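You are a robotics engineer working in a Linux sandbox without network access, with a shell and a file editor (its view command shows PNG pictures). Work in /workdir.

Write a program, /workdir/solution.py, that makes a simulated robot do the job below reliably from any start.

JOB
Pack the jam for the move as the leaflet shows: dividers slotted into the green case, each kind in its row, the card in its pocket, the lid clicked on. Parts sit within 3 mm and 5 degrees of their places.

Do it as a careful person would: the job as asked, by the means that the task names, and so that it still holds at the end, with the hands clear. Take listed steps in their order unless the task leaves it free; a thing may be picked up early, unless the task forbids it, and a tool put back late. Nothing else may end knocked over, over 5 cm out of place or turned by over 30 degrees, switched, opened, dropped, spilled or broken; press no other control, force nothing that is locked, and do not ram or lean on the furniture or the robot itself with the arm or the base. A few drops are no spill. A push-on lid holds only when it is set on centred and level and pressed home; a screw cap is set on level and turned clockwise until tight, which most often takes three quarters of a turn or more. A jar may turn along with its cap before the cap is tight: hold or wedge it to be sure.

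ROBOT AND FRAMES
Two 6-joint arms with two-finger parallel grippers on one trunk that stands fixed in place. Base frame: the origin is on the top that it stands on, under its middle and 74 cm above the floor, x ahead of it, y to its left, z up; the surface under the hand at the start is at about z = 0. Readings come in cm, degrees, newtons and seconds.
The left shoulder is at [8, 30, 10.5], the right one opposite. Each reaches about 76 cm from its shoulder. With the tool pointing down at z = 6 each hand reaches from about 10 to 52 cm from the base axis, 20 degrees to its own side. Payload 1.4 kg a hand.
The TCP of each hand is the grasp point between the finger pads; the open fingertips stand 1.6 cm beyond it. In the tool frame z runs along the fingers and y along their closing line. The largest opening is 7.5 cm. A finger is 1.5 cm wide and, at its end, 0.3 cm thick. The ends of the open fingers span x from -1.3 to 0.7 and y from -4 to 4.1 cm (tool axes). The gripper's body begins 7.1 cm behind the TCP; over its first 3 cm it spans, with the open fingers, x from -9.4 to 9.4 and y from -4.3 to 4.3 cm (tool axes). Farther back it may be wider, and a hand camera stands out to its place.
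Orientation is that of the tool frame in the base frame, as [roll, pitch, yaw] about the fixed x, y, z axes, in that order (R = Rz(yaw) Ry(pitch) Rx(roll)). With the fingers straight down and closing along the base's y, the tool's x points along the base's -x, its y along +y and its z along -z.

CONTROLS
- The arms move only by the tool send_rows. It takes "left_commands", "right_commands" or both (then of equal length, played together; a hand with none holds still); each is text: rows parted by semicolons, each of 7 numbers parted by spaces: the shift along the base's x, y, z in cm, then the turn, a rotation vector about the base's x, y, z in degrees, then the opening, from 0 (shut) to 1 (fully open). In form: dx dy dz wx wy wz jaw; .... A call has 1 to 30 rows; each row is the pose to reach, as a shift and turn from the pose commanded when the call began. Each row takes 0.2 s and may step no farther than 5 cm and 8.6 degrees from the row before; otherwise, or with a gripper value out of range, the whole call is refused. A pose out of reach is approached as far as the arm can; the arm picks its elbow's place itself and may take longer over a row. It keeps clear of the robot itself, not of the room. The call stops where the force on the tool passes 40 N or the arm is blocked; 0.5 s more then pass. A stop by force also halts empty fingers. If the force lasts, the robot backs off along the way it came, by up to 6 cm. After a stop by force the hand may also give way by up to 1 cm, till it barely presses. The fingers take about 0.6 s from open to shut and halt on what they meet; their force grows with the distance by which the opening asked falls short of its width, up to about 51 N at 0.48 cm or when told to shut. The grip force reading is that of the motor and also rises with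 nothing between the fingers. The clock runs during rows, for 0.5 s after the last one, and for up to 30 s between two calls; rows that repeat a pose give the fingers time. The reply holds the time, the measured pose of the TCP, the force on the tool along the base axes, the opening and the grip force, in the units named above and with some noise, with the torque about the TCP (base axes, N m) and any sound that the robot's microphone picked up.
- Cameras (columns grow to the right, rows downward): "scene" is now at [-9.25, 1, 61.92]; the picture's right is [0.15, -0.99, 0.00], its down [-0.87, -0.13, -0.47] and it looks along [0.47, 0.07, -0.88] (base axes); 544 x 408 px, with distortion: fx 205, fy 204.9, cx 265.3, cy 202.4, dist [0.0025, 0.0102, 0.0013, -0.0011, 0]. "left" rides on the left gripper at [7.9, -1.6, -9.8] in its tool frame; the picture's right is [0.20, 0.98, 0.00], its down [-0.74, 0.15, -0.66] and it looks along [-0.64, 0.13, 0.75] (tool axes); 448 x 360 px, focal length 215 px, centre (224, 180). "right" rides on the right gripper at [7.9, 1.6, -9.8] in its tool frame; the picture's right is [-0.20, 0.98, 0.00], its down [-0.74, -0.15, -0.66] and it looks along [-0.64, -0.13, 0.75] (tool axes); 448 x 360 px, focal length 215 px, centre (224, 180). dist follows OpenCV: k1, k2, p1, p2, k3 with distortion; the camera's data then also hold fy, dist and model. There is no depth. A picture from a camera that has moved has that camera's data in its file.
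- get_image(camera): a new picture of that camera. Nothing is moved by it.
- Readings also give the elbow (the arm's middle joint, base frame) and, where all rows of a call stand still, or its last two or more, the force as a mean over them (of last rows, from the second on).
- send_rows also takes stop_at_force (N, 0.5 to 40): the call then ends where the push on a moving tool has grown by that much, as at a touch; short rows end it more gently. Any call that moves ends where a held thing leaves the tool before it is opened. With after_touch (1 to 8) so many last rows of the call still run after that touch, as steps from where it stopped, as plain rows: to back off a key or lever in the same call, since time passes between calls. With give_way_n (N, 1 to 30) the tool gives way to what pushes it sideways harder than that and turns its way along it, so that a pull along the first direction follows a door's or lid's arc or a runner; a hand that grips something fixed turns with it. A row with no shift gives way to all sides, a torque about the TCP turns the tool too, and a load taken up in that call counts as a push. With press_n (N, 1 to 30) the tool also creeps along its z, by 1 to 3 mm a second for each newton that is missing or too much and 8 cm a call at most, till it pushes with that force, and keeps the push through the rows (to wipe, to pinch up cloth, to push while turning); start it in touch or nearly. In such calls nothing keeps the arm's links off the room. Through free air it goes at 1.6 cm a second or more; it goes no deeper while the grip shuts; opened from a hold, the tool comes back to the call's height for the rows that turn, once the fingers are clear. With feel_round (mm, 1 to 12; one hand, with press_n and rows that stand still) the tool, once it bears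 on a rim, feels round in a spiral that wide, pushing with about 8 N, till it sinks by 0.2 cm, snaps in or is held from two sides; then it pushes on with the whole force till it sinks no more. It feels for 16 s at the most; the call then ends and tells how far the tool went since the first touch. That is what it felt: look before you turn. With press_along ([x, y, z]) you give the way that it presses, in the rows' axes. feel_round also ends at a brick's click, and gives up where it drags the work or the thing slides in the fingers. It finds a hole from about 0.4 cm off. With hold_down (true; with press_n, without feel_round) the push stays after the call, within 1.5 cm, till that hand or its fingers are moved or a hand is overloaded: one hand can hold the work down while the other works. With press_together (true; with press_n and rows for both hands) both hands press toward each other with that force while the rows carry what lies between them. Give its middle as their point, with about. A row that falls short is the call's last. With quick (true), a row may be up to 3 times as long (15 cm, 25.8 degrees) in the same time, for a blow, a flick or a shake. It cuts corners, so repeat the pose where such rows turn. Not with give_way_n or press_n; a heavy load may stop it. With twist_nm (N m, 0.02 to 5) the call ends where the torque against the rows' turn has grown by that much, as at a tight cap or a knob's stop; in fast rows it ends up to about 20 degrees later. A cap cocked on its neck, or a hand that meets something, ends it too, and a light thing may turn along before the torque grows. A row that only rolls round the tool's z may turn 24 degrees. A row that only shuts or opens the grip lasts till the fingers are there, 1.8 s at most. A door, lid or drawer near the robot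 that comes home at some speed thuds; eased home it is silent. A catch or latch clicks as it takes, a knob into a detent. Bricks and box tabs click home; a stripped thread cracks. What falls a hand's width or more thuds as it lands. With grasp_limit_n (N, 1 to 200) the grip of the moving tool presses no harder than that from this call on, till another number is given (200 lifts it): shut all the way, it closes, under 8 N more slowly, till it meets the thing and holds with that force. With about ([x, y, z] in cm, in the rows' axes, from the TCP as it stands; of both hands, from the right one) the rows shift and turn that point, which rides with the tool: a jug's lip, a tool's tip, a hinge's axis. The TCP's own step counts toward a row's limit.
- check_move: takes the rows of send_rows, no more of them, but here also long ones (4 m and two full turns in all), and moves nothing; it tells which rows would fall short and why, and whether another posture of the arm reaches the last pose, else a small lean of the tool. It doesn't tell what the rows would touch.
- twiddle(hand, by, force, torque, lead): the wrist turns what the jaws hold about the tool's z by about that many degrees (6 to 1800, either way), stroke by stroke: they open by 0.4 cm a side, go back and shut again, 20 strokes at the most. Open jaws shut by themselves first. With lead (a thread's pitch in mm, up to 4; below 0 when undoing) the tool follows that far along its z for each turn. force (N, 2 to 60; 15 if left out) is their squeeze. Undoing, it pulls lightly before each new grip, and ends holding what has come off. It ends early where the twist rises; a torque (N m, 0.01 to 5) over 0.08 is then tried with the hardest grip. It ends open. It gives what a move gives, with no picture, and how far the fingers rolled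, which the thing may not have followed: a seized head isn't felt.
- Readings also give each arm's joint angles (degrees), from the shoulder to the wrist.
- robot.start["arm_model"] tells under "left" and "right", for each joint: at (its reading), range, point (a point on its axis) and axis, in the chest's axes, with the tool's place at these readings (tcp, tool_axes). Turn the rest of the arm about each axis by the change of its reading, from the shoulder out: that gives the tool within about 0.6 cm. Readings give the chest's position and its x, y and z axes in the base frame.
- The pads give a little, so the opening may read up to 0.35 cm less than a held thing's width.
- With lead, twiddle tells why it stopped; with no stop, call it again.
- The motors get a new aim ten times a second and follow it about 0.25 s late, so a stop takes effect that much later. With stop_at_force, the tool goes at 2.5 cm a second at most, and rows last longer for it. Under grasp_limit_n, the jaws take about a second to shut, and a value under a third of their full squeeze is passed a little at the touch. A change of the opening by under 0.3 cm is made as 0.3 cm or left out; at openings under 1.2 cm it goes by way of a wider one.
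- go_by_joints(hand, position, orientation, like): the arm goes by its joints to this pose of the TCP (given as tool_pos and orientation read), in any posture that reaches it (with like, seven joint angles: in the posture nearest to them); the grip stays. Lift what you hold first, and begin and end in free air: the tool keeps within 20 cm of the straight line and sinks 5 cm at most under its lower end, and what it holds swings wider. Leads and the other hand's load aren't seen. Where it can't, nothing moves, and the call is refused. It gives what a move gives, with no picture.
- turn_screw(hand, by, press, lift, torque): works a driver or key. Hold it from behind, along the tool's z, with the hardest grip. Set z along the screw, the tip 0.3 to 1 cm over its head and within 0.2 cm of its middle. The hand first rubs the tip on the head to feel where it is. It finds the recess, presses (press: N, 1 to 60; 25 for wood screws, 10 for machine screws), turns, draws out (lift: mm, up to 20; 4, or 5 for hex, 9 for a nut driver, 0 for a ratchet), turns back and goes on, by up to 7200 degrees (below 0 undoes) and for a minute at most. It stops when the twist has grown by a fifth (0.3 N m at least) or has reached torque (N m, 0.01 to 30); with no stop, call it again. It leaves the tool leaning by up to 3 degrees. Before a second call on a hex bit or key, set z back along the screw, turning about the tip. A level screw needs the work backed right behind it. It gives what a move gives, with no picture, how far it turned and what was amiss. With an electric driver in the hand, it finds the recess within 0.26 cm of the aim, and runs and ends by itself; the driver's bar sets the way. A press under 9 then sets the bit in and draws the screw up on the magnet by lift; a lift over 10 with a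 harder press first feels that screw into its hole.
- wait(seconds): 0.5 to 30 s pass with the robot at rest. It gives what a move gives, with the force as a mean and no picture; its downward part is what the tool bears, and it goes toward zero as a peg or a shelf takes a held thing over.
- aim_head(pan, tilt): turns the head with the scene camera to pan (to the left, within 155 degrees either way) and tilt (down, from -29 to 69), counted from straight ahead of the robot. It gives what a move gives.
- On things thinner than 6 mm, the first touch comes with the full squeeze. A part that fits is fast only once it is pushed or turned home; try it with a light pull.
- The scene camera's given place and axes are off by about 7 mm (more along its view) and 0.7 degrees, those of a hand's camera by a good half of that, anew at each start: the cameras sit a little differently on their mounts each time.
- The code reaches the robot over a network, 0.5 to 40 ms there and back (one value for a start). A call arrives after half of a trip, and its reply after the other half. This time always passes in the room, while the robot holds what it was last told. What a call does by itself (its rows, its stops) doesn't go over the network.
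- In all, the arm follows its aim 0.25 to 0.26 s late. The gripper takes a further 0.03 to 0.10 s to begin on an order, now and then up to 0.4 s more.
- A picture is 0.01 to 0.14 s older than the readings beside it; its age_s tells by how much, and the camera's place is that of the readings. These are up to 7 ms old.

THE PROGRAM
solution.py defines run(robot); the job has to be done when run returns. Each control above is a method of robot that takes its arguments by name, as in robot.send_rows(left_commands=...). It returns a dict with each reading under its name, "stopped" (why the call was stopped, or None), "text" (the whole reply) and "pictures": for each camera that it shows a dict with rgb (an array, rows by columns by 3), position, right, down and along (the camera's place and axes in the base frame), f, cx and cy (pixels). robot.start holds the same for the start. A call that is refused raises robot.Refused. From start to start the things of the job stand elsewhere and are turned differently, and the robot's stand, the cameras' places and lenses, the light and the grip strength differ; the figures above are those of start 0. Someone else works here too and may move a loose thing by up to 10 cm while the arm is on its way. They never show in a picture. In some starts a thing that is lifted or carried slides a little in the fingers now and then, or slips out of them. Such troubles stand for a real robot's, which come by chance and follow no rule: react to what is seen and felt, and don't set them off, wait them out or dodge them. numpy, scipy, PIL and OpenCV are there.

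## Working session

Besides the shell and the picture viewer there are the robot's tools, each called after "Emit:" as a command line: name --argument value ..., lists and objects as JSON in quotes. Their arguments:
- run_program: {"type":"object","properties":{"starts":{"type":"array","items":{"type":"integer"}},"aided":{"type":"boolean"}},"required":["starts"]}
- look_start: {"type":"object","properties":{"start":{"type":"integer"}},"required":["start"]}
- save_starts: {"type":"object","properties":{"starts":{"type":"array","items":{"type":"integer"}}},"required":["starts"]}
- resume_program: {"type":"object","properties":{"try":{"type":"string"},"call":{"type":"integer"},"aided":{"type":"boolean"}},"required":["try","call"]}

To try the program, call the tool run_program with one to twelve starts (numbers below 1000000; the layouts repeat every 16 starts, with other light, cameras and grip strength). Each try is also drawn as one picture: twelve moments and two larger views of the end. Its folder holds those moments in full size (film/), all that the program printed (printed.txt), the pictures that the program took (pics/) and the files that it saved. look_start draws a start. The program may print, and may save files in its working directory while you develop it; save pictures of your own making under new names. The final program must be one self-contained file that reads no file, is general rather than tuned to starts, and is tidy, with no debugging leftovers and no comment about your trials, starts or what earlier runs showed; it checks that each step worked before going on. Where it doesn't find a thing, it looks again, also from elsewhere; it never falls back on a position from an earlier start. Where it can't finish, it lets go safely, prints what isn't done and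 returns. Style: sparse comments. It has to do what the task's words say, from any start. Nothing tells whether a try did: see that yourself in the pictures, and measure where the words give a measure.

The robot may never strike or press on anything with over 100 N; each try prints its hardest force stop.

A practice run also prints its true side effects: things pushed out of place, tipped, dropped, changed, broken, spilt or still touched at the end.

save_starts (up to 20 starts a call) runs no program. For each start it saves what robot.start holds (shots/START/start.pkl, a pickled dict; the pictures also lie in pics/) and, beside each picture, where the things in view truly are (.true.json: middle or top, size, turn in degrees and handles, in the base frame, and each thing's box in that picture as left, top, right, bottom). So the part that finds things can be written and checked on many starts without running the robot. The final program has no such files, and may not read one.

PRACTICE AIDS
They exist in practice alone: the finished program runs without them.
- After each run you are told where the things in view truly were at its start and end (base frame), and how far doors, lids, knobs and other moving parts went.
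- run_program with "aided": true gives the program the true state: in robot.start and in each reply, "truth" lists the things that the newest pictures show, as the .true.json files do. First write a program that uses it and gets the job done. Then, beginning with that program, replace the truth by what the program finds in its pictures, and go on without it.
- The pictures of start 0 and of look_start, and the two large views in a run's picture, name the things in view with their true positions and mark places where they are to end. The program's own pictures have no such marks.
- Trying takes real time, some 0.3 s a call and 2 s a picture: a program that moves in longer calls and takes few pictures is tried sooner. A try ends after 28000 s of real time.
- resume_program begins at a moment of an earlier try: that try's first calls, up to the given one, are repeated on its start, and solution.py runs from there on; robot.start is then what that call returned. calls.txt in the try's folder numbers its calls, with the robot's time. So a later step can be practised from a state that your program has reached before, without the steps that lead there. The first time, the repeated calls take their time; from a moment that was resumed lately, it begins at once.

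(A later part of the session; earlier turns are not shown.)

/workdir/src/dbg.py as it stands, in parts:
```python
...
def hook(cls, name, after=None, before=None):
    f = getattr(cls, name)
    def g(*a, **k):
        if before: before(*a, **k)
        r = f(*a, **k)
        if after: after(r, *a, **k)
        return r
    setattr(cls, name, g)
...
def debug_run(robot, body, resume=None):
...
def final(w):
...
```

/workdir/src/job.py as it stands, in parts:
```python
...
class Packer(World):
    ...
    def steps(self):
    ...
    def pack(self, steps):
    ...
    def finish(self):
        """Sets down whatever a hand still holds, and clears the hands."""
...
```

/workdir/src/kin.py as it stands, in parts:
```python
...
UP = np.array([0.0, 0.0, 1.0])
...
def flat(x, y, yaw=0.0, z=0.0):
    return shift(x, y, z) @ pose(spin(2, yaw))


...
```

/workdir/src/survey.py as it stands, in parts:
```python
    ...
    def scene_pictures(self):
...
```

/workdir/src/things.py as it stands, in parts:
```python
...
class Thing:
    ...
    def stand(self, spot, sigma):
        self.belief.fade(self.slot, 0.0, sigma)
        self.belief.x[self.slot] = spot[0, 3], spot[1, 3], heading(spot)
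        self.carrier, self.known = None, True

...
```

```bash
cd /workdir && wc -l src/*.py && cat src/job.py
```

```text
   315 src/arm.py
   128 src/dbg.py
    37 src/ex10.py
     1 src/ex11.py
    11 src/ex12.py
     1 src/ex13.py
    24 src/ex14.py
    12 src/ex15.py
    43 src/ex3.py
    30 src/ex4.py
     8 src/ex5.py
    14 src/ex6.py
    19 src/ex7.py
    15 src/ex8.py
    23 src/ex9.py
   866 src/job.py
   140 src/kin.py
   195 src/strays.py
   203 src/survey.py
   137 src/things.py
   325 src/vis.py
   165 src/world.py
  2712 total


# ---------------------------------------------------------------- handling

class Grips:
    """Ways to hold a thing: poses of the pads in its frame, and the turns that leave the thing alike.

    The fingers close along its y, or from edge to edge in the directions `across`: then gently, and the
    last `sink` of the way may be barred by what it lies on.
    """

    def __init__(self, name, points, width, opening, leans, best=None, across=None):
        sides = [np.eye(3)] if across is None else spin(1, across) @ spin(0, 90)
        ways = list(itertools.product(sides, points, leans))
        pads = np.array([pose(side @ spin(1, -lean) @ DOWN, point) for side, point, lean in ways])
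        if best is None:
            cost = 4 - np.tanh(apply(inv(pads), [UP * BULK[name][0][2] / 2])[:, 0, 0] / 2)
            cost += 0 if across is None else np.array([(lean / 22) ** 4 for _, _, lean in ways])
        else:
            cost = ((np.array(leans) - best) / 20) ** 2
        body = apply(pads, Arm.BODY[:, :3] - PAD)
        free = (distance(body, np.eye(4), BULK[name][0]) - Arm.BODY[:, 3]).min(1) > 0.5
        self.pads, self.tool, self.cost = pads[free], pads[free] @ pose(p=-PAD), cost[free]
        self.width, self.opening, self.usual = width, opening, best is not None
        self.squeeze, self.sink = (200, 0.0) if across is None else (8, 1.1)
        self.turns = flat(0, 0, np.arange(0, 360, 15 if name in KINDS else 180))

    def at(self, T, tool=None):
        """Tool poses, by turn and grip, for the thing at poses T."""
        return T[..., None, None, :, :] @ self.turns[:, None] @ (self.tool if tool is None else tool)


def all_grips(name):
    """The usual grips from above come first; the others are for a thing that lies askew."""
    leans, round_about, aslant = range(-15, 36, 5), range(0, 360, 20), range(-30, 46, 15)
    if name == 'lid':
        return [Grips(name, [(0, 0, 4.5)], 1.6, 4.0, leans, 0)]
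    if name == 'card':
        return [Grips(name, [(2, 0, 6)], 0.3, 2.0, leans, -8),
                Grips(name, patch((-2, 2), (1.2, 5.6)), 0.3, 2.0, round_about),
                Grips(name, [(0, 0, 2.4)], 6.4, 7.5, aslant, across=(90, -90))]
    if name in KINDS:
        return [Grips(name, [(0, 0, 6.3)], 4.5, 6.2, range(-15, 56, 5), 5),
                Grips(name, [(0, 0, 6.3)], 4.5, 5.2, range(-30, 31, 10)),
                Grips(name, [(0, 0, 3.0)], 4.9, 6.6, range(40, 321, 10))]
    return [Grips(name, [(-1.3, 0, 3.3)], 0.3, 2.0, leans, -5),
            Grips(name, patch((-7.3, -5.5, 5.5, 7.3), (1.1, 3.3)), 0.3, 2.0, round_about),
            Grips(name, patch((-7, -5, 5, 7), [2.2]), 4.4, 5.8, aslant, across=(0, 180))]


GRIPS = {name: all_grips(name) for name in WEIGHTS}


def usual(thing):
    return GRIPS[thing.name][0]


def release(width):
    """An opening that just lets go of a width."""
    return max(width + 0.7, 1.4)


class Site:
    """A place for a thing: it comes from the height `clear` and meets the mouth at `entry`, `lead` aside."""

    def __init__(self, carrier, local, entry=0.0, clear=JAR_TOP, lead=0.0, cant=0):
        self.carrier, self.local, self.entry, self.clear, self.cant = carrier, local, entry, clear, cant
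        self.seat = local[2, 3] if carrier else 0.0
        self.lead, self.thing, self.tries = np.array([0, lead]), None, 0

    @property
    def T(self):
        return self.carrier.T @ self.local if self.carrier else self.local


class Packer(World):
    VIEWS = [(0, 14, 0, 0), (-3, 13, 5, 60), (-2, 12, 0, 100), (-6, 16, 25, 0),
             (4, 13, -15, 0), (-3, 13, 5, -60), (-2, 12, 0, -100)]
    VIEWS_OF_STRAYS = [(0, 16, 0, 100), (-2, 16, 5, 50), (2, 16, 0, 0), (-2, 16, 5, -50), (0, 16, 0, -100)]
    ASIDES = [(0, 0), (0, 0), (0, -0.15), (0, 0.15), (0.15, 0), (-0.15, 0), (0.15, 0.2), (-0.15, 0.2),
              (0.3, 0), (-0.3, 0), (0, 0.3), (0.15, -0.2), (-0.15, -0.2)]

    # Getting to know the arms

    def view(self, arm, spot, back, height, lean, turn):
        """Joint angles from which the hand's camera sees a spot, as near to the wish as they can be."""
        away = spot - arm.chain.base[:2]
        bearing = np.degrees(np.arctan2(away[1], away[0]))
        for pull in range(0, 30, 3):
            T = flat(*spot, bearing) @ flat(max(15 - norm(away), 0) - pull, 0, turn * max(1 - pull / 25, 0.2))
            q, more = arm.solve_leaning(T @ pose(spin(1, -lean) @ DOWN, (-back, 0, height)), np.zeros(3), 5)
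            if more < 25 and arm.clearance(q) > 3.5:
                return q
        raise Trouble('the %s hand cannot get a view' % arm.name)

    def calibrate(self, arm):
        """Learns the arm's errors from views of the case."""
        seen = 0
        for wish in self.VIEWS:
            try:
                arm.travel(self.view(arm, self.case.xy, *wish))
            except Trouble:
                continue
            pic = arm.look()
            fit, accept = self.measure(pic, self.case, (12, 6, 3, 2, 2))
            if fit.share < 0.5 or not seen:
                self.belief.loosen(self.case.slot, np.multiply((1, 1, 3), seen > 0))
                start = self.search(pic, self.case, self.case.T, 6, 0.5, range(-12, 13, 3))[1]
                fit, accept = self.measure(pic, self.case, (20, 12, 6, 3, 2, 2), start)
            if fit.share > 0.5 and fit.count > 35:
                accept()
                self.turn_to_pocket(self.pocket_evidence(pic))
                seen += 1
        arm.park()
        return seen > 2

    def calibrate_arms(self):
        """A calibration counts only if the scene camera finds the case unmoved after it; returns its last pictures."""
        belief, waiting, spot = self.belief, list(self.arms), self.case.xy
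        for _ in range(6):
            prior = belief.save()
            done = self.case.known and self.calibrate(waiting[0])
            learnt, pictures = belief.save(), self.scene_pictures()
            self.seek(pictures, self.case)
            last, spot = spot, self.case.xy
            if done and self.case.known and norm(spot - last) < 1:
                belief.restore(learnt)
                waiting.pop(0)
            else:
                belief.restore(prior)
                self.find_case(pictures)
            if not waiting:
                return pictures
        raise Trouble('the case is not found')

    # Planning

    def rate(self, arm, tool, upright, clear, width, ignore, way=(0.0,)):
        """Cost of tool poses that are reached from distances `way` back, rise `upright`, then to `clear`."""
        q = arm.solve(tool[..., None, :, :] @ shift(z=-np.array(way)))
        cost = np.maximum(arm.strain(q).max(-1), arm.strain(arm.solve(shift(z=upright) @ tool)))
        ok = np.isfinite(cost)
        if ok.any():
            lean = arm.solve_leaning(shift(z=clear) @ tool[ok], PAD, 3)[1]
            with self.supposing({a: a.parking() for a in self.arms if a is not arm}):
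                room = arm.clearance(q[ok], width, ignore).min(-1)
            cost[ok] += np.where(room > 0, 0.3 / (np.abs(room) + 0.1), np.inf)
            cost[ok] += (lean / 15) ** 2 + arm.cramp(q[ok]).max(-1)
        return cost + arm.misgiving(tool)

    @contextlib.contextmanager
    def supposing(self, postures):
        before = {arm: arm.q for arm in postures}
        for arm in postures:
            arm.q = postures[arm]
        yield
        for arm in before:
            arm.q = before[arm]

    def rate_usual(self, arm, thing, tool, carrier, upright, clear, width):
        cost = self.rate(arm, tool, upright, clear, width, [thing] + [self.case] * (carrier is self.case))
        return np.where((tilt(tool) > 142) | (carrier is None), cost, np.inf)

    def opening(self, thing):
        return release(usual(thing).width) if thing.carrier is self.case else usual(thing).opening

    def rate_pick(self, arm, thing, T=None):
        """By turn and grip, for the thing where it is, or at poses T on the table."""
        T, carrier = (thing.T, thing.carrier) if T is None else (T, None)
        upright = {self.rack: 1.8, self.case: RIM}.get(carrier, 0.6)
        return self.rate_usual(arm, thing, usual(thing).at(T), carrier, upright, 6, self.opening(thing))

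    def rate_put(self, arm, thing, site, held=False):
        """By grip, at the best turn; for the grip that the thing is held by, by turn."""
        tool = usual(thing).at(site.T, inv(thing.local) if held else None)
        return self.rate_usual(arm, thing, tool, site.carrier, site.entry + 0.6 - site.seat,
                               site.clear + 1 - site.seat, release(usual(thing).width)).min(-1 if held else -2)

    def plan(self, things, sites):
        """The cheapest (cost, arm, thing, site, turn, grip) that takes a thing straight to a site."""
        plans = []
        for arm in self.arms:
            puts = [self.rate_put(arm, things[0], site) for site in sites]
            for thing in things:
                picks = self.rate_pick(arm, thing) + usual(thing).cost
                for site, put in zip(sites, puts):
                    cost = picks + put
                    plans.append((cost.min(), arm, thing, site) + least(cost))
        return min(plans, key=lambda plan: plan[0])

    def obstacle(self, things, sites):
        """A loose thing without which there would be a plan."""
        for other in self.jars + [self.lid]:
            if other.known and not other.carrier and other not in things:
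                other.known = False
                cost, other.known = self.plan(things, sites)[0], True
                if np.isfinite(cost):
                    return other
        return None

    def stopovers(self, thing, sites):
        """Free poses on the table, what it costs each arm's grips to be there, and the cost from there on."""
        x, y = np.meshgrid(np.arange(12, 42, 3), np.arange(-36, 37, 3))
        poses = np.concatenate([flat(x.ravel(), y.ravel(), yaw)
                                for yaw in ([0] if thing in self.jars else range(0, 180, 30))])
        feet = apply(poses, np.vstack([thing.skin, thing.middle])) * [1, 1, 0] + UP * 2.1
        poses = poses[(self.room(feet, [thing]).min(-1) > 2) & self.on_table(feet, 3).all(-1)]
        if not len(poses):
            raise Trouble('there is no room to set down the %s' % thing.name)
        there = {arm: self.rate_pick(arm, thing, poses).min(1) + usual(thing).cost for arm in self.arms}
        onward = [(there[arm] + self.rate_put(arm, thing, site)).min(1) for arm in self.arms for site in sites]
        return poses, there, np.min(onward, 0) if sites else np.zeros(len(poses))

    def relay(self, things, sites):
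        """The cheapest plan that takes a thing to a stopover."""
        plans = []
        for thing in things:
            poses, there, onward = self.stopovers(thing, sites)
            for arm in self.arms:
                cost = self.rate_pick(arm, thing) + there[arm][:, None] + onward[:, None, None]
                spot, turn, grip = least(cost)
                plans.append((cost.min(), arm, thing, Site(None, poses[spot]), turn, grip))
        return min(plans, key=lambda plan: plan[0])

    def stopover_for_load(self, arm, sites):
        poses, _, onward = self.stopovers(arm.held, sites)
        cost = self.rate_put(arm, arm.held, Site(None, poses), True).min(1) + onward
        return Site(None, poses[cost.argmin()]) if np.isfinite(cost.min()) else None

    def plan_rescue(self, thing, T):
        """The cheapest (cost, arm, grips, turn, grip) for a thing that lies askew at pose T."""
        plans, T = [], shift(z=max(-apply(T, thing.skin)[:, 2].min(), 0)) @ T
        upright = RIM if distance(apply(T, thing.middle), self.case.T, self.case.bulk[0]) < 0 else 1.8
        for arm, grips in itertools.product(self.arms, GRIPS[thing.name]):
            way = grips.sink + np.array([0, 0.7, 1.4, 2.5, 4, 7])
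            cost = self.rate(arm, grips.at(T), upright, 7, grips.opening, [thing, self.case], way) + grips.cost
            plans.append((cost.min(), arm, grips) + least(cost))
        return min(plans, key=lambda plan: plan[0])

    def plan_shove(self, thing):
        """The cheapest (arm, tool pose, move) by which shut fingertips bring a thing to where fingers fit.

        They push a jar from behind, and draw a plate along under them.
        """
        ignore, middle, plans = [thing, self.case], apply(thing.T, thing.middle), [(np.inf,)]
        turns = spin(2, np.arange(0, 360, 6))[:, None] @ spin(1, -np.arange(-12, 67, 6)) @ DOWN
        bearing, jar = np.degrees(np.arctan2(thing.T[1, 2], thing.T[0, 2])), thing in self.jars
        for way in spin(2, bearing + np.arange(0, 360, 90 if jar else 45))[:, :, 0] if thing is not self.lid else []:
            behind, onward = (((middle - apply(thing.T, thing.hull)) @ way).max() + 1) * jar, np.inf
            tools = (pose(turns, middle - way * behind) @ pose(p=-TIP)).reshape(-1, 4, 4)
            for length in (13, 9, 6, 3):
                path = pose(p=np.outer(np.linspace(0, length, 9), way))
                room = self.room(apply(path @ thing.T, thing.skin) * [1, 1, 0] + UP * (middle[2] + 1.5), ignore).min(-1)
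                if room.min() < min(room[0], 0) - 0.4 or not self.on_table(middle + way * length, 10):
                    continue
                onward = min(onward + 10, self.plan_rescue(thing, path[-1] @ thing.T)[0] + 0.1 * length)
                for arm in self.arms:
                    cost = self.rate(arm, path[::4, None] @ tools, 1.8, 7, 0, ignore, (0.9, 3)).max(0) + onward
                    cost += self.rate(arm, tools, 1.8, 7, 0, [self.case]) if jar else 0
                    plans.append((cost.min(), arm, tools[cost.argmin()], path[-1]))
        plan = min(plans, key=lambda plan: plan[0])
        if np.isinf(plan[0]):
            raise Trouble('no hand can get at the %s' % thing.name)
        return plan[1:]

    def plan_handover(self, giver, taker, sites):
        """The giver's joint angles, and the taker's (grips, turn, grip), that bring the load on best."""
        thing, way = giver.held, shift(z=-np.array([0, 3.5, 7]))
        spots = list(itertools.product((25, 32), (-7, 0, 7), (19, 25)))
        turns = Rotation.from_quat(np.random.default_rng(0).normal(size=(2500, 4))).as_matrix()
        T = pose(turns[:, None], spots).reshape(-1, 4, 4) @ pose(p=-thing.middle)
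        offers = giver.solve(T[:, None] @ inv(thing.local) @ way)
        effort = giver.strain(offers).max(1) + 8 / np.maximum(giver.chain.margin(offers).min(1), 1)
        best = np.argsort(effort)[:600]
        (given, radii), plans = giver.hand(giver.width + 1.5), []
< truncated lines 299-567 >
...   arm.open_to(0)
        self.hover(arm, shift(z=7) @ tool, PAD)
        for spread, height in ((1.0, 4), (0.5, 1)):
            before, thing.local = apply(thing.T, thing.middle), self.pinpoint(arm.look(), thing, spread)
            tool = pose(p=apply(thing.T, thing.middle) - before) @ tool
            arm.settle(shift(z=height) @ tool, TIP, 0.3, 1)
        arm.lift = 0.0 if thing in self.jars else -4.0
        try:
            for T in (tool, move @ tool):
                arm.line(shift(z=-0.2) @ T, TIP, 0.6)
        finally:
            arm.lift, thing.local = 0.0, move @ thing.local
            thing.lose()
        self.look_around()

    def hand_over(self, giver, sites):
        taker, thing = next(arm for arm in self.arms if arm is not giver), giver.held
        offer, grips, turn, grip = self.plan_handover(giver, taker, sites)
        taker.park()
        giver.travel(offer)
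        self.seize(taker, thing, grips, turn, grip)
        giver.held, giver.lift = None, 0.0
        giver.open_to(giver.width + 1.5)
        giver.line(giver.T @ shift(z=-7), PAD, 1.0)
        giver.park()

    def put(self, arm, site):
        thing = arm.held
        cost = self.rate_put(arm, thing, site, True)
        if np.isinf(cost.min()):
            raise Trouble('the %s cannot be set down as it is held' % thing.name)
        turn = usual(thing).turns[cost.argmin()]

        def at(z, aside=(0, 0), cant=0):
            """The tool's pose and pivot that hold the thing's foot, or its lower corner, at height z over the site."""
            corner = shift(np.sign(cant) * thing.bulk[0][0])
            T = shift(z=z - site.seat) @ site.T @ shift(*aside) @ corner @ pose(spin(1, cant)) @ inv(corner)
            return T @ turn @ inv(thing.local), thing.local[:3, 3]

        self.make_way(arm)
        self.hover(arm, *at(max(site.clear + 1, 8)))
        if site.carrier:
            self.insert(arm, site, at)
        if thing is self.lid and site.carrier:
            self.press_lid(arm)
        else:
            self.set_down(arm, site, at)
        self.let_go(arm, site)
        for _ in range(3 if thing in self.jars and site.carrier else 0):
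            off, share = self.misfit(arm, thing, site)
            if share < 0.6 or norm(off[:2]) < 0.15:
                break
            self.grasp(arm, thing, site.T @ twist(off) @ turn, usual(thing))
            self.set_down(arm, site, at)
            self.let_go(arm, site)
        self.rise(arm, max(10.0, apply(arm.T, PAD)[2] + 3))
        if site.carrier:
            self.check_seat(arm, thing, site)

    def insert(self, arm, site, at):
        """Lines the load up over its seat and feels it in, a little aside where it catches.

        Into a tight mouth it goes corner first; then it is drawn against that end and set straight.
        """
        thing, z, cants = arm.held, max(site.entry - 1.2, site.seat + 0.2), np.array([0, 1, -1]) * site.cant
        tools = np.array([at(z, cant=cant)[0] for cant in cants])
        cant = cants[(self.rate(arm, tools, 2, 4, arm.width, [thing, self.case]) + [20, 0, 0]).argmin()]
        ahead = np.array([np.sign(cant), 0])

        def look(doubt=False):
            self.check_load(arm, self.follow_up(arm, self.case), doubt and thing in self.plates, doubt)

        look(thing in self.plates)
        arm.settle(*at(site.clear + 0.8), 0.4, 2)
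        for attempt, aside in enumerate(site.lead + self.ASIDES):
            mouth = aside - 0.5 * ahead
            arm.line(*at(site.entry + 0.6, mouth, cant), 1.0)
            for doubt in (attempt > 0, False):
                look(doubt)
                arm.settle(*at(site.entry + 0.6, mouth, cant), 0.06 if thing in self.plates else 0.1)
            if arm.line(*at(z, mouth, cant), 0.5):
                break
            if thing.bottom > (z + site.entry) / 2:
                continue
            if cant:
                arm.line(*at(z, aside + 0.1 * ahead, cant), 0.5)
                arm.line(*at(z, 0.25 * ahead), 0.5)
            if thing is not self.lid:
                arm.line(*at(site.seat + 0.4), 1.0)
            if thing.T[2, 3] < site.seat + 1.1:
                return look()
            self.draw_out(arm)
        thing.ready = False
        raise Trouble('the %s does not go in' % thing.name)

    def set_down(self, arm, site, at):
        """Lowers the load onto its seat; a jar is set down again until it stands in the middle."""
        thing, aside = arm.held, np.zeros(2)
        centred = thing in self.jars and site.carrier
        for _ in range(4):
            arm.lift = WEIGHTS[thing.name]
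            arm.line(*at(site.seat + 0.4, aside), 1.0)
            within = 0.08 if centred else 0.3
            if thing.bottom > site.seat + 1.3 or arm.settle(*at(site.seat + 0.3, aside), within, 2) > 1:
                raise Trouble('something is in the way of the %s' % thing.name)
            arm.lift = 0.0
            arm.line(*at(site.seat - 0.2, aside), 0.5)
            off, share = self.misfit(arm, thing, site) if centred else (None, 0)
            if share < 0.6 or norm(off[:2]) < 0.11:
                return
            aside = np.clip(aside - 0.7 * off[:2], -0.5, 0.5)

    def let_go(self, arm, site):
        thing, arm.held, arm.lift = arm.held, None, 0.0
        arm.open_to(release(usual(thing).width))
        if site.carrier:
            thing.ride(site.carrier, site.local)
        else:
            thing.stand(site.T, (0.3, 0.3, 1))

    def check_seat(self, arm, thing, site):
        """Counts a site as filled once its thing is seen there; one that is off is set again."""
        def amiss(off):
            most = np.inf if thing is self.lid else 0.2 if thing in self.jars else 0.3
            return norm(apply(twist(off), thing.middle) - thing.middle) > most

        off, share = self.misfit(arm, thing, site)
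        for wish in self.VIEWS[:3]:
            if share < 0.6 or thing in self.plates and amiss(off):
                arm.travel(self.view(arm, self.case.xy, *wish))
                off, share = max((off, share), self.misfit(arm, thing, site),
                                 key=lambda found: found[1] - 0.25 * amiss(found[0]) * (thing in self.plates))
        if share < 0.4:
            raise Lost(thing, 'is not seen in its place')
        site.tries += 1
        if not amiss(off) or site.tries > 2:
            site.thing = thing
        thing.ride(site.carrier, site.local if site.thing and thing in self.plates else site.local @ twist(off))

    def review(self, sites):
        """Looks over the packed jars from several sides, and reopens the site of any that has been nudged."""
        offs = {site: [] for site in sites if site.thing in self.jars}
        for wish in self.VIEWS:
            with contextlib.suppress(Trouble):
                arm = self.onlooker(self.case.xy)
                arm.travel(self.view(arm, self.case.xy, *wish))
                pic = self.follow_up(arm, self.case)
                for site in offs:
                    off, share = self.misfit(arm, site.thing, site, pic)
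                    offs[site] += [off] * bool(share > 0.6)
        for site in offs:
            off = np.median(offs[site] or [np.zeros(6)], 0)
            if norm(off[:2]) > 0.2:
                site.thing.ride(self.case, site.local @ twist(off))
                site.thing = None

    def press_lid(self, arm):
        """Presses harder and harder until the lid snaps on, then tries it with a light pull."""
        self.heard, force = '', 0.0
        arm.lift, arm.bias = 0.0, np.zeros(6)
        rest = np.tile(arm.solve(shift(z=LID_SEAT + 0.1 - self.lid.T[2, 3]) @ arm.T), (5, 1))
        while force < 40 and 'snap' not in self.heard:
            if arm.send(rest, -np.linspace(force, force + 4, 5)):
                force = 0.0
                break
            force += 4
        arm.send(rest, np.linspace(-force, 0, 5))
        height = self.lid.T[2, 3]
        arm.send(rest, np.linspace(2, 5, 5))
        held = self.lid.T[2, 3] - height < 0.45
        arm.send(rest)
        if not held:
            raise Trouble('the lid does not click on')

    # The job

    def pass_on(self, arm, sites):
        """Puts the load in a site; if its grip is unfit for that, on the table or into the other hand."""
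        thing = arm.held
        costs = [self.rate_put(arm, thing, site, True).min() for site in sites]
        if thing.ready and np.isfinite(min(costs)):
            return self.put(arm, sites[np.argmin(costs)])
        stopover = thing not in self.plates and self.stopover_for_load(arm, sites)
        return self.put(arm, stopover) if stopover else self.hand_over(arm, sites)

    def bring(self, things, sites):
        """Takes one of the things one step toward one of the sites."""
        for thing in things:
            if thing.carrier in self.arms:
                return self.pass_on(thing.carrier, sites)
        for thing in things:
            if thing.carrier is Table:
                return self.rescue(thing)
        for thing, site in itertools.product(things, sites):
            if thing.carrier is self.case and np.allclose(thing.local, site.local, atol=0.1):
                arm = self.onlooker(self.case.xy)
                arm.travel(self.view(arm, self.case.xy, *self.VIEWS[0]))
                return self.check_seat(arm, thing, site)
        plan = self.plan(things, sites)
        if plan[0] > 9 and not things[0].carrier:
            self.look_around()
            plan = min(self.plan(things, sites), self.relay(things, sites), key=lambda p: p[0])
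        if np.isinf(plan[0]):
            other = self.obstacle(things, sites)
            raise Lost(other, 'is in the way') if other else Trouble('no arm can bring the %s' % things[0].name)
        _, arm, thing, site, turn, grip = plan
        self.approach(arm, thing, turn, grip)
        self.take(arm, thing, turn, grip)
        self.put(arm, site)

    def steps(self):
        case, plates = self.case, self.plates
        places = [flat(0, CELL / 2), flat(0, -CELL / 2), flat(CELL / 2, 0, 90), flat(-CELL / 2, 0, 90)]
        for plate, place in zip(plates, places):
            yield [plate], [Site(case, place @ shift(z=FLOOR), RIM, RIM)]
        yield plates[4:], [Site(case, flat(0, POCKET, 0, FLOOR), 3.1, RIM, -0.15, 13)]
        for name, row in zip(KINDS, (CELL, 0, -CELL)):
            yield ([jar for jar in self.jars if jar.name == name],
                   [Site(case, flat(x, row, 0, FLOOR), RIM, FLOOR + JAR_TOP) for x in (-CELL, 0, CELL)])
        yield [self.lid], [Site(case, flat(0, 0, 0, LID_SEAT), RIM + 0.3, FLOOR + JAR_TOP)]

    def prepare(self):
        for arm in self.arms:
            arm.calibrate_camera()
        before = self.scene_pictures()
        self.find_table(before)
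        self.find_case(before)
        for arm in self.arms:
            arm.park()
        pictures = self.calibrate_arms()
        self.head = self.calibrate_head(pictures)
        for pic in before + pictures:
            pic.T = pic.T @ self.head
        self.find_table(pictures)
        self.survey(before + pictures)
        if not all(thing.known for thing in self.things):
            self.look_around()

    def look_around(self):
        """Finds everything anew; what the parked arms hide is sought with the arms elsewhere."""
        pictures, loose = [], [self.lid] + self.plates + self.jars
        carriers = {self.case} | {plate.carrier for plate in self.plates} & {self.rack}
        for bearing in (100, 45, 0):
            for arm in self.arms:
                with contextlib.suppress(Trouble):
                    self.rise(arm, 9.0 if arm.held else 12.5)
                arm.park(bearing)
            pictures += self.scene_pictures()
            self.survey(pictures)
            if all(thing.known for thing in carriers) and all(thing.known or thing.seen for thing in loose):
                break
        for thing in loose:
            if thing.carrier is self.rack and self.rack.seen and not self.rack.known:
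                thing.lose()
            if not thing.known:
                self.locate(thing, pictures)

    def fill(self, things, sites):
        trouble, troubles = None, 0
        for _ in range(10 + 6 * len(sites)):
            free = [site for site in sites if not site.thing]
            if not free or troubles > 4 + len(sites):
                break
            try:
                if trouble:
                    self.recover(trouble, things)
                loose = [t for t in things if t in self.present() and all(site.thing is not t for site in sites)]
                if not loose or not self.case.known:
                    raise Trouble('the %s is not found' % (self.case if loose else things[0]).name)
                self.bring([t for t in loose if t.carrier is self.case] or loose, free)
                trouble = None
            except Trouble as error:
                trouble, troubles = error, troubles + 1
        if not all(site.thing for site in sites):
            raise trouble or Trouble('the %s does not stay in its place' % things[0].name)

    def recover(self, trouble, things):
        lost = [thing for thing in self.things if thing.carrier is Table]
        if isinstance(trouble, Lost) and trouble.thing is self.rack:
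            others = any(plate.carrier is self.rack for plate in self.plates if plate not in things)
            lost += things + [self.rack] * others
        elif isinstance(trouble, Lost):
            lost.append(trouble.thing)
        for thing in lost:
            thing.lose()
        self.look_around()

    def pack(self, steps):
        self.prepare()
        contents = [site for _, sites in steps[:-1] for site in sites]
        for _ in range(3):
            if not all(site.thing for site in contents):
                for step in steps[:-1]:
                    self.fill(*step)
                self.review(contents)
        for step in steps:
            self.fill(*step)

    def finish(self):
        """Sets down whatever a hand still holds, and clears the hands."""
        for arm in self.arms:
            with contextlib.suppress(Trouble, self.robot.Refused):
                stopover = arm.held and self.stopover_for_load(arm, [])
                if stopover:
                    self.put(arm, stopover)
            with contextlib.suppress(Trouble, self.robot.Refused):
                if arm.held:
                    arm.line(shift(z=-arm.held.bottom) @ arm.T, PAD, 0.5)
                    arm.drop()
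                self.rise(arm, 10.0)
                arm.park()


def run(robot):
    packer = Packer(robot)
    steps = list(packer.steps())
    try:
        packer.pack(steps)
    except (Trouble, robot.Refused) as trouble:
        missing = [things[0].name for things, sites in steps for site in sites if not site.thing]
        print('Stopped: %s. Not in place: %s.' % (trouble, ', '.join(missing)))
    finally:
        packer.finish()
```

```bash
cd /workdir && cat > src/ex15.py <<'EOF'
def body(w):
    hook(World, 'survey', report)
    def fake(r, w):
        w.lid.stand(w.case.T @ flat(0.8, -12.6, 0), (0.7, 0.7, 3)); print('FAKE lid', w.lid.xy)
    hook(Packer, 'prepare', fake)
    try: w.pack(list(w.steps()))
    except (Trouble, w.robot.Refused) as e: print('GIVE UP', e)
    finally:
        w.finish(); w.scene_pictures(); final(w)
def run(robot): debug_run(robot, body, None)
EOF
cat src/ex6.py; ./build.sh dbg ex15; diff <(cat old/solution_049_final.py) <(cd src; cat kin.py vis.py things.py arm.py world.py survey.py strays.py job.py)
```

```text
def body(w):
    hook(World, 'survey', report)
    steps = list(w.steps())
    try:
        if RESUME:
            for things, sites in steps:
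                for site in sites: site.thing = next((t for t in things if t.carrier is w.case and norm(t.T[:2, 3] - site.T[:2, 3]) < 1 and abs(wrap(heading(t.T) - heading(site.T))) < 45), None)
            Packer.prepare = lambda w: None
        w.pack(steps)
    except (Trouble, w.robot.Refused) as e: print('GIVE UP', e)
    finally:
        w.finish(); w.scene_pictures(); final(w)
RESUME = None
def run(robot): debug_run(robot, body, RESUME)
ATTR? w sum 288
587a588,591
>     def overlaps(self, spot, other):
>         a, b, _, radius = self.bulk[0]
>         return distance(spot[:3, 3] + UP, other.T, other.bulk[0]) < (min(a, b) + radius) / 2
> 
1176c1180
<         """Finds an upright thing where its colour shows, or near where it was last."""
---
>         """Finds an upright thing where its colour shows, or near where it was last, but not inside another."""
1180c1184
<         pictures = self.without_known(pictures)
---
>         pictures, others = self.without_known(pictures), [t for t in self.present() if t not in self.jars]
1190c1194
<             if score > best[0]:
---
>             if score > best[0] and not any(thing.overlaps(spot, other) for other in others):
1666a1671,1680
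>     def obstacle(self, things, sites):
>         """A loose thing without which there would be a plan."""
>         for other in self.jars + [self.lid]:
>             if other.known and not other.carrier and other not in things:
>                 other.known = False
>                 cost, other.known = self.plan(things, sites)[0], True
>                 if np.isfinite(cost):
>                     return other
>         return None
> 
2213c2227,2228
<             raise Trouble('no arm can bring the %s' % things[0].name)
---
>             other = self.obstacle(things, sites)
>             raise Lost(other, 'is in the way') if other else Trouble('no arm can bring the %s' % things[0].name)
```

Emit:
run_program --starts '[165,119,121]' --aided true

```text
start 165: the program ran to its end; ended at 931 s after 625 calls; force stops 0; side effects: none; picture: runs/056_start165/film.png
truly, at the start (base frame, cm): jam case middle [24.5, -16.1, 2.6], turned -72.0 degrees; white divider middle [31.9, -34.1, 3.0], turned 170.0 degrees; blue divider middle [30.9, -40.0, 3.0], turned 170.0 degrees; white divider middle [31.4, -37.0, 3.0], turned 170.0 degrees; blue divider middle [30.4, -42.9, 3.0], turned 170.0 degrees; cherry jam jar middle [38.6, 30.6, 3.4], turned 168.0 degrees; cherry jam jar middle [35.4, 9.0, 3.4], turned 51.0 degrees; cherry jam jar middle [48.1, 17.7, 3.4], turned -122.0 degrees; peach jam jar middle [9.0, 11.8, 3.4], turned 18.0 degrees; peach jam jar middle [32.9, 1.1, 3.4], turned -75.0 degrees; peach jam jar middle [34.3, 21.9, 3.4], turned 45.0 degrees; fig jam jar middle [44.4, -1.5, 3.4], turned 108.0 degrees; fig jam jar middle [44.7, -24.3, 3.4], turned 134.0 degrees; fig jam jar middle [44.8, -11.4, 3.4], turned 54.0 degrees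; clear lid middle [34.8, -63.2, 2.8], turned 178.0 degrees; slotted block middle [30.9, -40.0, 1.1], turned -100.0 degrees
truly, at the end (base frame, cm): jam case middle [24.5, -16.1, 2.6], turned -72.0 degrees; white divider middle [27.9, -15.0, 2.6], turned -73.0 degrees; blue divider middle [26.0, -18.7, 2.6], turned -163.0 degrees; white divider middle [22.3, -16.8, 2.6], turned -73.0 degrees; blue divider middle [24.3, -13.1, 2.6], turned -162.0 degrees; fragile card middle [15.2, -19.1, 3.8], turned -72.0 degrees; cherry jam jar middle [28.9, -8.6, 3.8], turned 128.0 degrees; cherry jam jar middle [32.4, -19.7, 3.8], turned 11.0 degrees; cherry jam jar middle [30.8, -14.1, 3.8], turned -162.0 degrees; peach jam jar middle [26.8, -21.6, 3.8], turned -53.0 degrees; peach jam jar middle [25.0, -15.9, 3.8], turned -100.0 degrees; peach jam jar middle [23.4, -10.2, 3.8], turned -10.0 degrees; fig jam jar middle [21.1, -23.3, 3.8], turned 53.0 degrees; fig jam jar middle [19.3, -17.8, 3.8], turned 154.0 degrees; fig jam jar middle [17.7, -12.1, 3.8], turned 89.0 degrees; clear lid middle [25.1, -15.9, 7.2], turned -72.0 degrees
FINAL  w2 b3 w4 b14 f7 cj13 cj11 cj12 pj12 pj7 pj18 fj19 fj17 fj7 c3
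 0 drops 1 troubles
END t=931/1057

start 119: the program ran to its end; ended at 984 s after 665 calls; force stops 0; side effects: none; picture: runs/056_start119/film.png
truly, at the start (base frame, cm): jam case middle [31.5, -19.3, 2.6], turned -88.0 degrees; white divider middle [33.2, -32.8, 3.0], turned -175.0 degrees; blue divider middle [33.7, -38.7, 3.0], turned -175.0 degrees; white divider middle [33.4, -35.7, 3.0], turned -175.0 degrees; blue divider middle [33.9, -41.7, 3.0], turned -175.0 degrees; fragile card middle [34.2, -44.7, 4.2], turned -175.0 degrees; cherry jam jar middle [39.0, 10.3, 3.4], turned 112.0 degrees; cherry jam jar middle [12.0, -8.1, 3.4], turned 155.0 degrees; cherry jam jar middle [62.6, 11.9, 3.4], turned 97.0 degrees; peach jam jar middle [30.0, 15.2, 3.4], turned 51.0 degrees; peach jam jar middle [14.9, 11.1, 3.4], turned 98.0 degrees; peach jam jar middle [52.2, 20.7, 3.4], turned -149.0 degrees; fig jam jar middle [23.4, 4.2, 3.4], turned -37.0 degrees; fig jam jar middle [43.2, -0.1, 3.4], turned -113.0 degrees; fig jam jar middle [39.5, 22.6, 3.4], turned -47.0 degrees; clear lid middle [15.6, -56.3, 2.8], turned -5.0 degrees
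truly, at the end (base frame, cm): jam case middle [31.5, -19.3, 2.6], turned -88.0 degrees; white divider middle [35.0, -19.2, 2.6], turned -88.0 degrees; blue divider middle [32.1, -22.2, 2.6], turned -178.0 degrees; white divider middle [29.1, -19.4, 2.6], turned -89.0 degrees; blue divider middle [31.9, -16.3, 2.6], turned -179.0 degrees; fragile card middle [21.9, -19.6, 3.8], turned -89.0 degrees; cherry jam jar middle [37.6, -13.3, 3.8], turned 114.0 degrees; cherry jam jar middle [37.9, -19.0, 3.8], turned 97.0 degrees; cherry jam jar middle [38.1, -25.0, 3.8], turned -6.0 degrees; peach jam jar middle [31.8, -13.5, 3.8], turned 38.0 degrees; peach jam jar middle [32.0, -19.3, 3.8], turned 40.0 degrees; peach jam jar middle [32.2, -25.2, 3.8], turned 78.0 degrees; fig jam jar middle [26.1, -19.4, 3.8], turned -66.0 degrees; fig jam jar middle [25.9, -13.6, 3.8], turned -111.0 degrees; fig jam jar middle [26.1, -25.4, 3.8], turned -180.0 degrees; clear lid middle [32.1, -19.3, 7.2], turned 92.0 degrees
FINAL  w5 b11 w5 b10 f10 cj23 cj12 cj11 pj15 pj10 pj11 fj13 fj10 fj31 c2
 0 drops 1 troubles
END t=984/1083

start 121: the program ran to its end; ended at 993 s after 670 calls; force stops 0; side effects: none; picture: runs/056_start121/film.png
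truly, at the start (base frame, cm): jam case middle [36.2, 22.2, 2.6], turned -179.0 degrees; white divider middle [32.3, 6.7, 3.0], turned 179.0 degrees; blue divider middle [32.2, 0.7, 3.0], turned 179.0 degrees; white divider middle [32.3, 3.7, 3.0], turned 179.0 degrees; blue divider middle [32.2, -2.3, 3.0], turned 179.0 degrees; fragile card middle [32.1, -5.3, 4.2], turned 179.0 degrees; cherry jam jar middle [6.7, 51.1, 3.4], turned -83.0 degrees; cherry jam jar middle [21.9, 49.2, 3.4], turned -166.0 degrees; cherry jam jar middle [29.2, 38.7, 3.4], turned 117.0 degrees; peach jam jar middle [19.8, 61.2, 3.4], turned 120.0 degrees; peach jam jar middle [21.6, 24.6, 3.4], turned -96.0 degrees; peach jam jar middle [52.2, 51.1, 3.4], turned 56.0 degrees; fig jam jar middle [41.7, 39.2, 3.4], turned -94.0 degrees; fig jam jar middle [34.6, 47.5, 3.4], turned 158.0 degrees; fig jam jar middle [33.0, 57.9, 3.4], turned -118.0 degrees; clear lid middle [44.7, -22.8, 2.8], turned -47.0 degrees
truly, at the end (base frame, cm): jam case middle [36.2, 22.2, 2.6], turned -179.0 degrees; white divider middle [36.3, 18.7, 2.6], turned -179.0 degrees; blue divider middle [33.3, 21.6, 2.6], turned 91.0 degrees; white divider middle [36.1, 24.6, 2.6], turned -179.0 degrees; blue divider middle [39.2, 21.7, 2.6], turned 91.0 degrees; fragile card middle [35.9, 31.9, 3.8], turned -179.0 degrees; cherry jam jar middle [30.4, 15.6, 3.8], turned 144.0 degrees; cherry jam jar middle [36.4, 15.8, 3.8], turned 92.0 degrees; cherry jam jar middle [42.2, 15.9, 3.8], turned 43.0 degrees; peach jam jar middle [30.2, 21.5, 3.8], turned 17.0 degrees; peach jam jar middle [36.1, 21.6, 3.8], turned -154.0 degrees; peach jam jar middle [42.1, 21.9, 3.8], turned -1.0 degrees; fig jam jar middle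 [41.9, 27.7, 3.8], turned -63.0 degrees; fig jam jar middle [36.1, 27.6, 3.8], turned 130.0 degrees; fig jam jar middle [30.1, 27.5, 3.8], turned -161.0 degrees; clear lid middle [36.2, 21.6, 7.2], turned -179.0 degrees
FINAL  w6 b6 w8 b6 f13 cj1 cj13 cj10 pj11 pj11 pj20 fj14 fj10 fj15 c1
 1 drops 2 troubles
END t=993/1105
```

```bash
cd /workdir && for r in runs/056_*; do echo == $r; cat $r/brief.txt | cut -c1-200 | head -30; done; cat score.py; head -c 1500 ends/049.txt
```

```text
== runs/056_start119
FAKE lid [ 19.49 -20.37]
TROUBLE 91 the lid is in the way
LOCATED 119 lid (array([ 15.3, -56.3,   2.8]), array([0., 0., 1.]), None) | true [0.27 0.04 0.  ] tilt 0/0
SLID 219 card [ 0.03  0.02 -0.33 -0.01  0.05  0.03]
RELAY 5.2 left cherry jar [15. -6.  0.] (np.int64(21), np.int64(11))
RELAY 1.5 left peach jar [15. -6.  0.] (np.int64(23), np.int64(6))
RELAY 1.2 left fig jar [15.  6.  0.] (np.int64(23), np.int64(4))
HEARD 651 heard: snap [0.9, 0.3, 23.5] [-0.3, 0.3, 0.2]
FINAL  w5 b11 w5 b10 f10 cj23 cj12 cj11 pj15 pj10 pj11 fj13 fj10 fj31 c2
== runs/056_start121
REALIGN 50 right [-0.14  0.04 -0.61 -0.74  0.19  0.23] [ 0.06  0.09  0.1   0.2   0.12 -0.1 ]
REALIGN 56 right [-0.19 -0.07  0.65  0.02 -0.25  0.35] [-0.    0.   -0.18 -0.21 -0.31  0.06]
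FAKE lid [34.54 34.71]
TROUBLE 104 the lid is in the way
LOCATED 135 lid (array([ 44.7, -22.4,   2.8]), array([0., 0., 1.]), None) | true [ 0.   -0.44  0.  ] tilt 0/0
SLID 295 cherry jar [-0.15 -0.01 -0.28 -0.03 -2.9   0.  ]
RELAY 3.5 right lid [ 24. -21.   0.] (np.int64(0), np.int64(3))
STOP 588 stopped in row 5 (right hand): the held thing left the tool; the comma
drop from [ 23.88 -21.02   4.34]
DROP 589 right lid [ 23.87 -21.02   0.  ] pad [ 23.83 -21.05   8.71]
TROUBLE 589 the lid slipped out of the fingers
LOCATED 607 lid (array([ 24.4, -21.1,   3.7]), array([-0.,  0.,  1.]), 'table') | true [-0.67 -0.74 -0.94] tilt 0/1
RESCUE 0.7 right 0 [0.  0.  4.5] tilt 179
HEARD 657 heard: snap [0.0, 0.3, 0.0] [-0.3, -2.2, 15.9]
FINAL  w6 b6 w8 b6 f13 cj1 cj13 cj10 pj11 pj11 pj20 fj14 fj10 fj15 c1
== runs/056_start165
FAKE lid [ 15.18 -20.5 ]
TROUBLE 92 the lid is in the way
LOCATED 130 lid (array([ 37.8, -62.5,   2.8]), array([0., 0., 1.]), None) | true [-2.97 -0.69  0.  ] tilt 0/0
REALIGN 534 right [-0.39 -0.16  0.53 -0.32  0.21  0.13] [-0.01 -0.02 -0.04 -0.09 -0.08  0.4 ]
HEARD 611 heard: snap [-1.1, -0.1, 23.9] [0.2, 1.4, -0.5]
FINAL  w2 b3 w4 b14 f7 cj13 cj11 cj12 pj12 pj7 pj18 fj19 fj17 fj7 c3
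import re,sys,numpy as np
P={'white':[(0,2.95,2.6,0),(0,-2.95,2.6,0)],'blue':[(2.95,0,2.6,90),(-2.95,0,2.6,90)],'fragile':[(0,-10.27,3.8,0)],'clear':[(0,0,7.2,0)]}
for k,y in (('cherry',5.9),('peach',0),('fig',-5.9)): P[k]=[(x,y,3.8,None) for x in(-5.9,0,5.9)]
for line in open(sys.argv[1]):
    s,rest=line.split(':',1); it=[]
    for part in rest.split(';'):
        m=re.match(r'\s*(\w+).*\[(.*)\](?:, turned (\S+))?',part); it.append((m[1],np.array(eval(m[2])),float(m[3]) if m[3] else None))
    _,c,yaw=it[0]; best=None
    # the frame: the reported case pose, refined within its rounding by the dividers, card and lid
    for dx in np.linspace(-.05,.05,5):
      for dy in np.linspace(-.05,.05,5):
        for da in np.linspace(-.5,.5,11):
            a=np.radians(yaw+da); R=np.array([[np.cos(a),-np.sin(a)],[np.sin(a),np.cos(a)]]); o=c[:2]+[dx,dy]+R@[0,.6]; E=[];used=set()
            for n,p,t in it[1:]:
                l=np.r_[R.T@(p[:2]-o),p[2]]; i=min(range(len(P[n])),key=lambda i:np.linalg.norm(l-P[n][i][:3])); q=P[n][i]; used.add((n,i))
                E.append((n,np.linalg.norm(l-q[:3]),0 if q[3] is None else abs((t-yaw-da-q[3]+90)%180-90),q[3] is None))
            cost=sum(e[1]**2*(0.3 if e[3] else 1) for e in E)
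            if best is None or cost<best[0]: best=cost,E,len(used)
    E=best[1]; w=max(E,key=lambda e:e[1])
    print(s,'sites',best[2],'worst %s %.2f'%w[:2],'turn %.1f'%max(e[2] for e in E),'|',' '.join('%d'%round(100*e[1]) for e in E))
104: jam [33.6,-8.2,2.6], turned -91; white [37.1,-8.2,2.6], turned -90; blue [34.2,-11.1,2.6], turned 180; white [31.2,-8.1,2.6], turned -90; blue [34.1,-5.2,2.6], turned 180; fragile [23.9,-8.0,3.8], turned -90; cherry [39.9,-8.2,3.8]; cherry [40.0,-14.0,3.8]; cherry [40.1,-2.2,3.8]; peach [34.2,-8.2,3.8]; peach [34.0,-14.2,3.8]; peach [34.2,-2.2,3.8]; fig [28.1,-14.0,3.8]; fig [28.2,-8.2,3.8]; fig [28.3,-2.2,3.8]; clear [34.2,-8.2,7.2], turned -90
105: jam [36.2,22.2,2.6], turned -179; white [36.2,18.7,2.6], turned -179; blue [33.2,21.6,2.6], turned 91; white [36.1,24.5,2.6], turned -179; blue [39.1,21.7,2.6], turned 91; fragile [36.0,31.8,3.8], turned -180; cherry [30.4,15.6,3.8]; cherry [36.3,15.7,3.8]; cherry [42.1,15.8,3.8]; peach [30.3,21.5,3.8]; peach [36.2,21.5,3.8]; peach [42.1,21.7,3.8]; fig [41.9,27.7,3.8]; fig [36.1,27.6,3.8]; fig [30.1,27.5,3.8]; clear [36.2,21.6,7.2], turned -179
106: jam [32.9,1.8,2.6], turned 103; white [29.4,1.1,2.6], turned -77; blue [31.7,4.6,2.6], turned -167; white [35.2,2.3,2.6], turned -77; blue [32.9,-1.2,2.6], turned -167; fragile [42.5,3.9,3.8], turned -77; cherry [25.3,6.3,3.8]; cherry [27.8,-5.4,3.8]; cherry [26.5,0.5,3.8]; peach [32.3,1.8,3.8]; peach [33.7,-4.0,3.8]; peach [31.0,7.5,3.8]; fig [39.4,-2.7,3.8]; fig [36.7,8.9,3.8]; fig [38.1,2.9,3.8]; clear [32.3,1.7,7.2], turned -77
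107: jam [33.3,-6.6,2.6], turned -89; white [36.9,-6.5,2.6], turned -89; blue [34.0,-9.5,2.6], turned -179; white [30.9,-6.7,2.6], turned -89; blue [3
```

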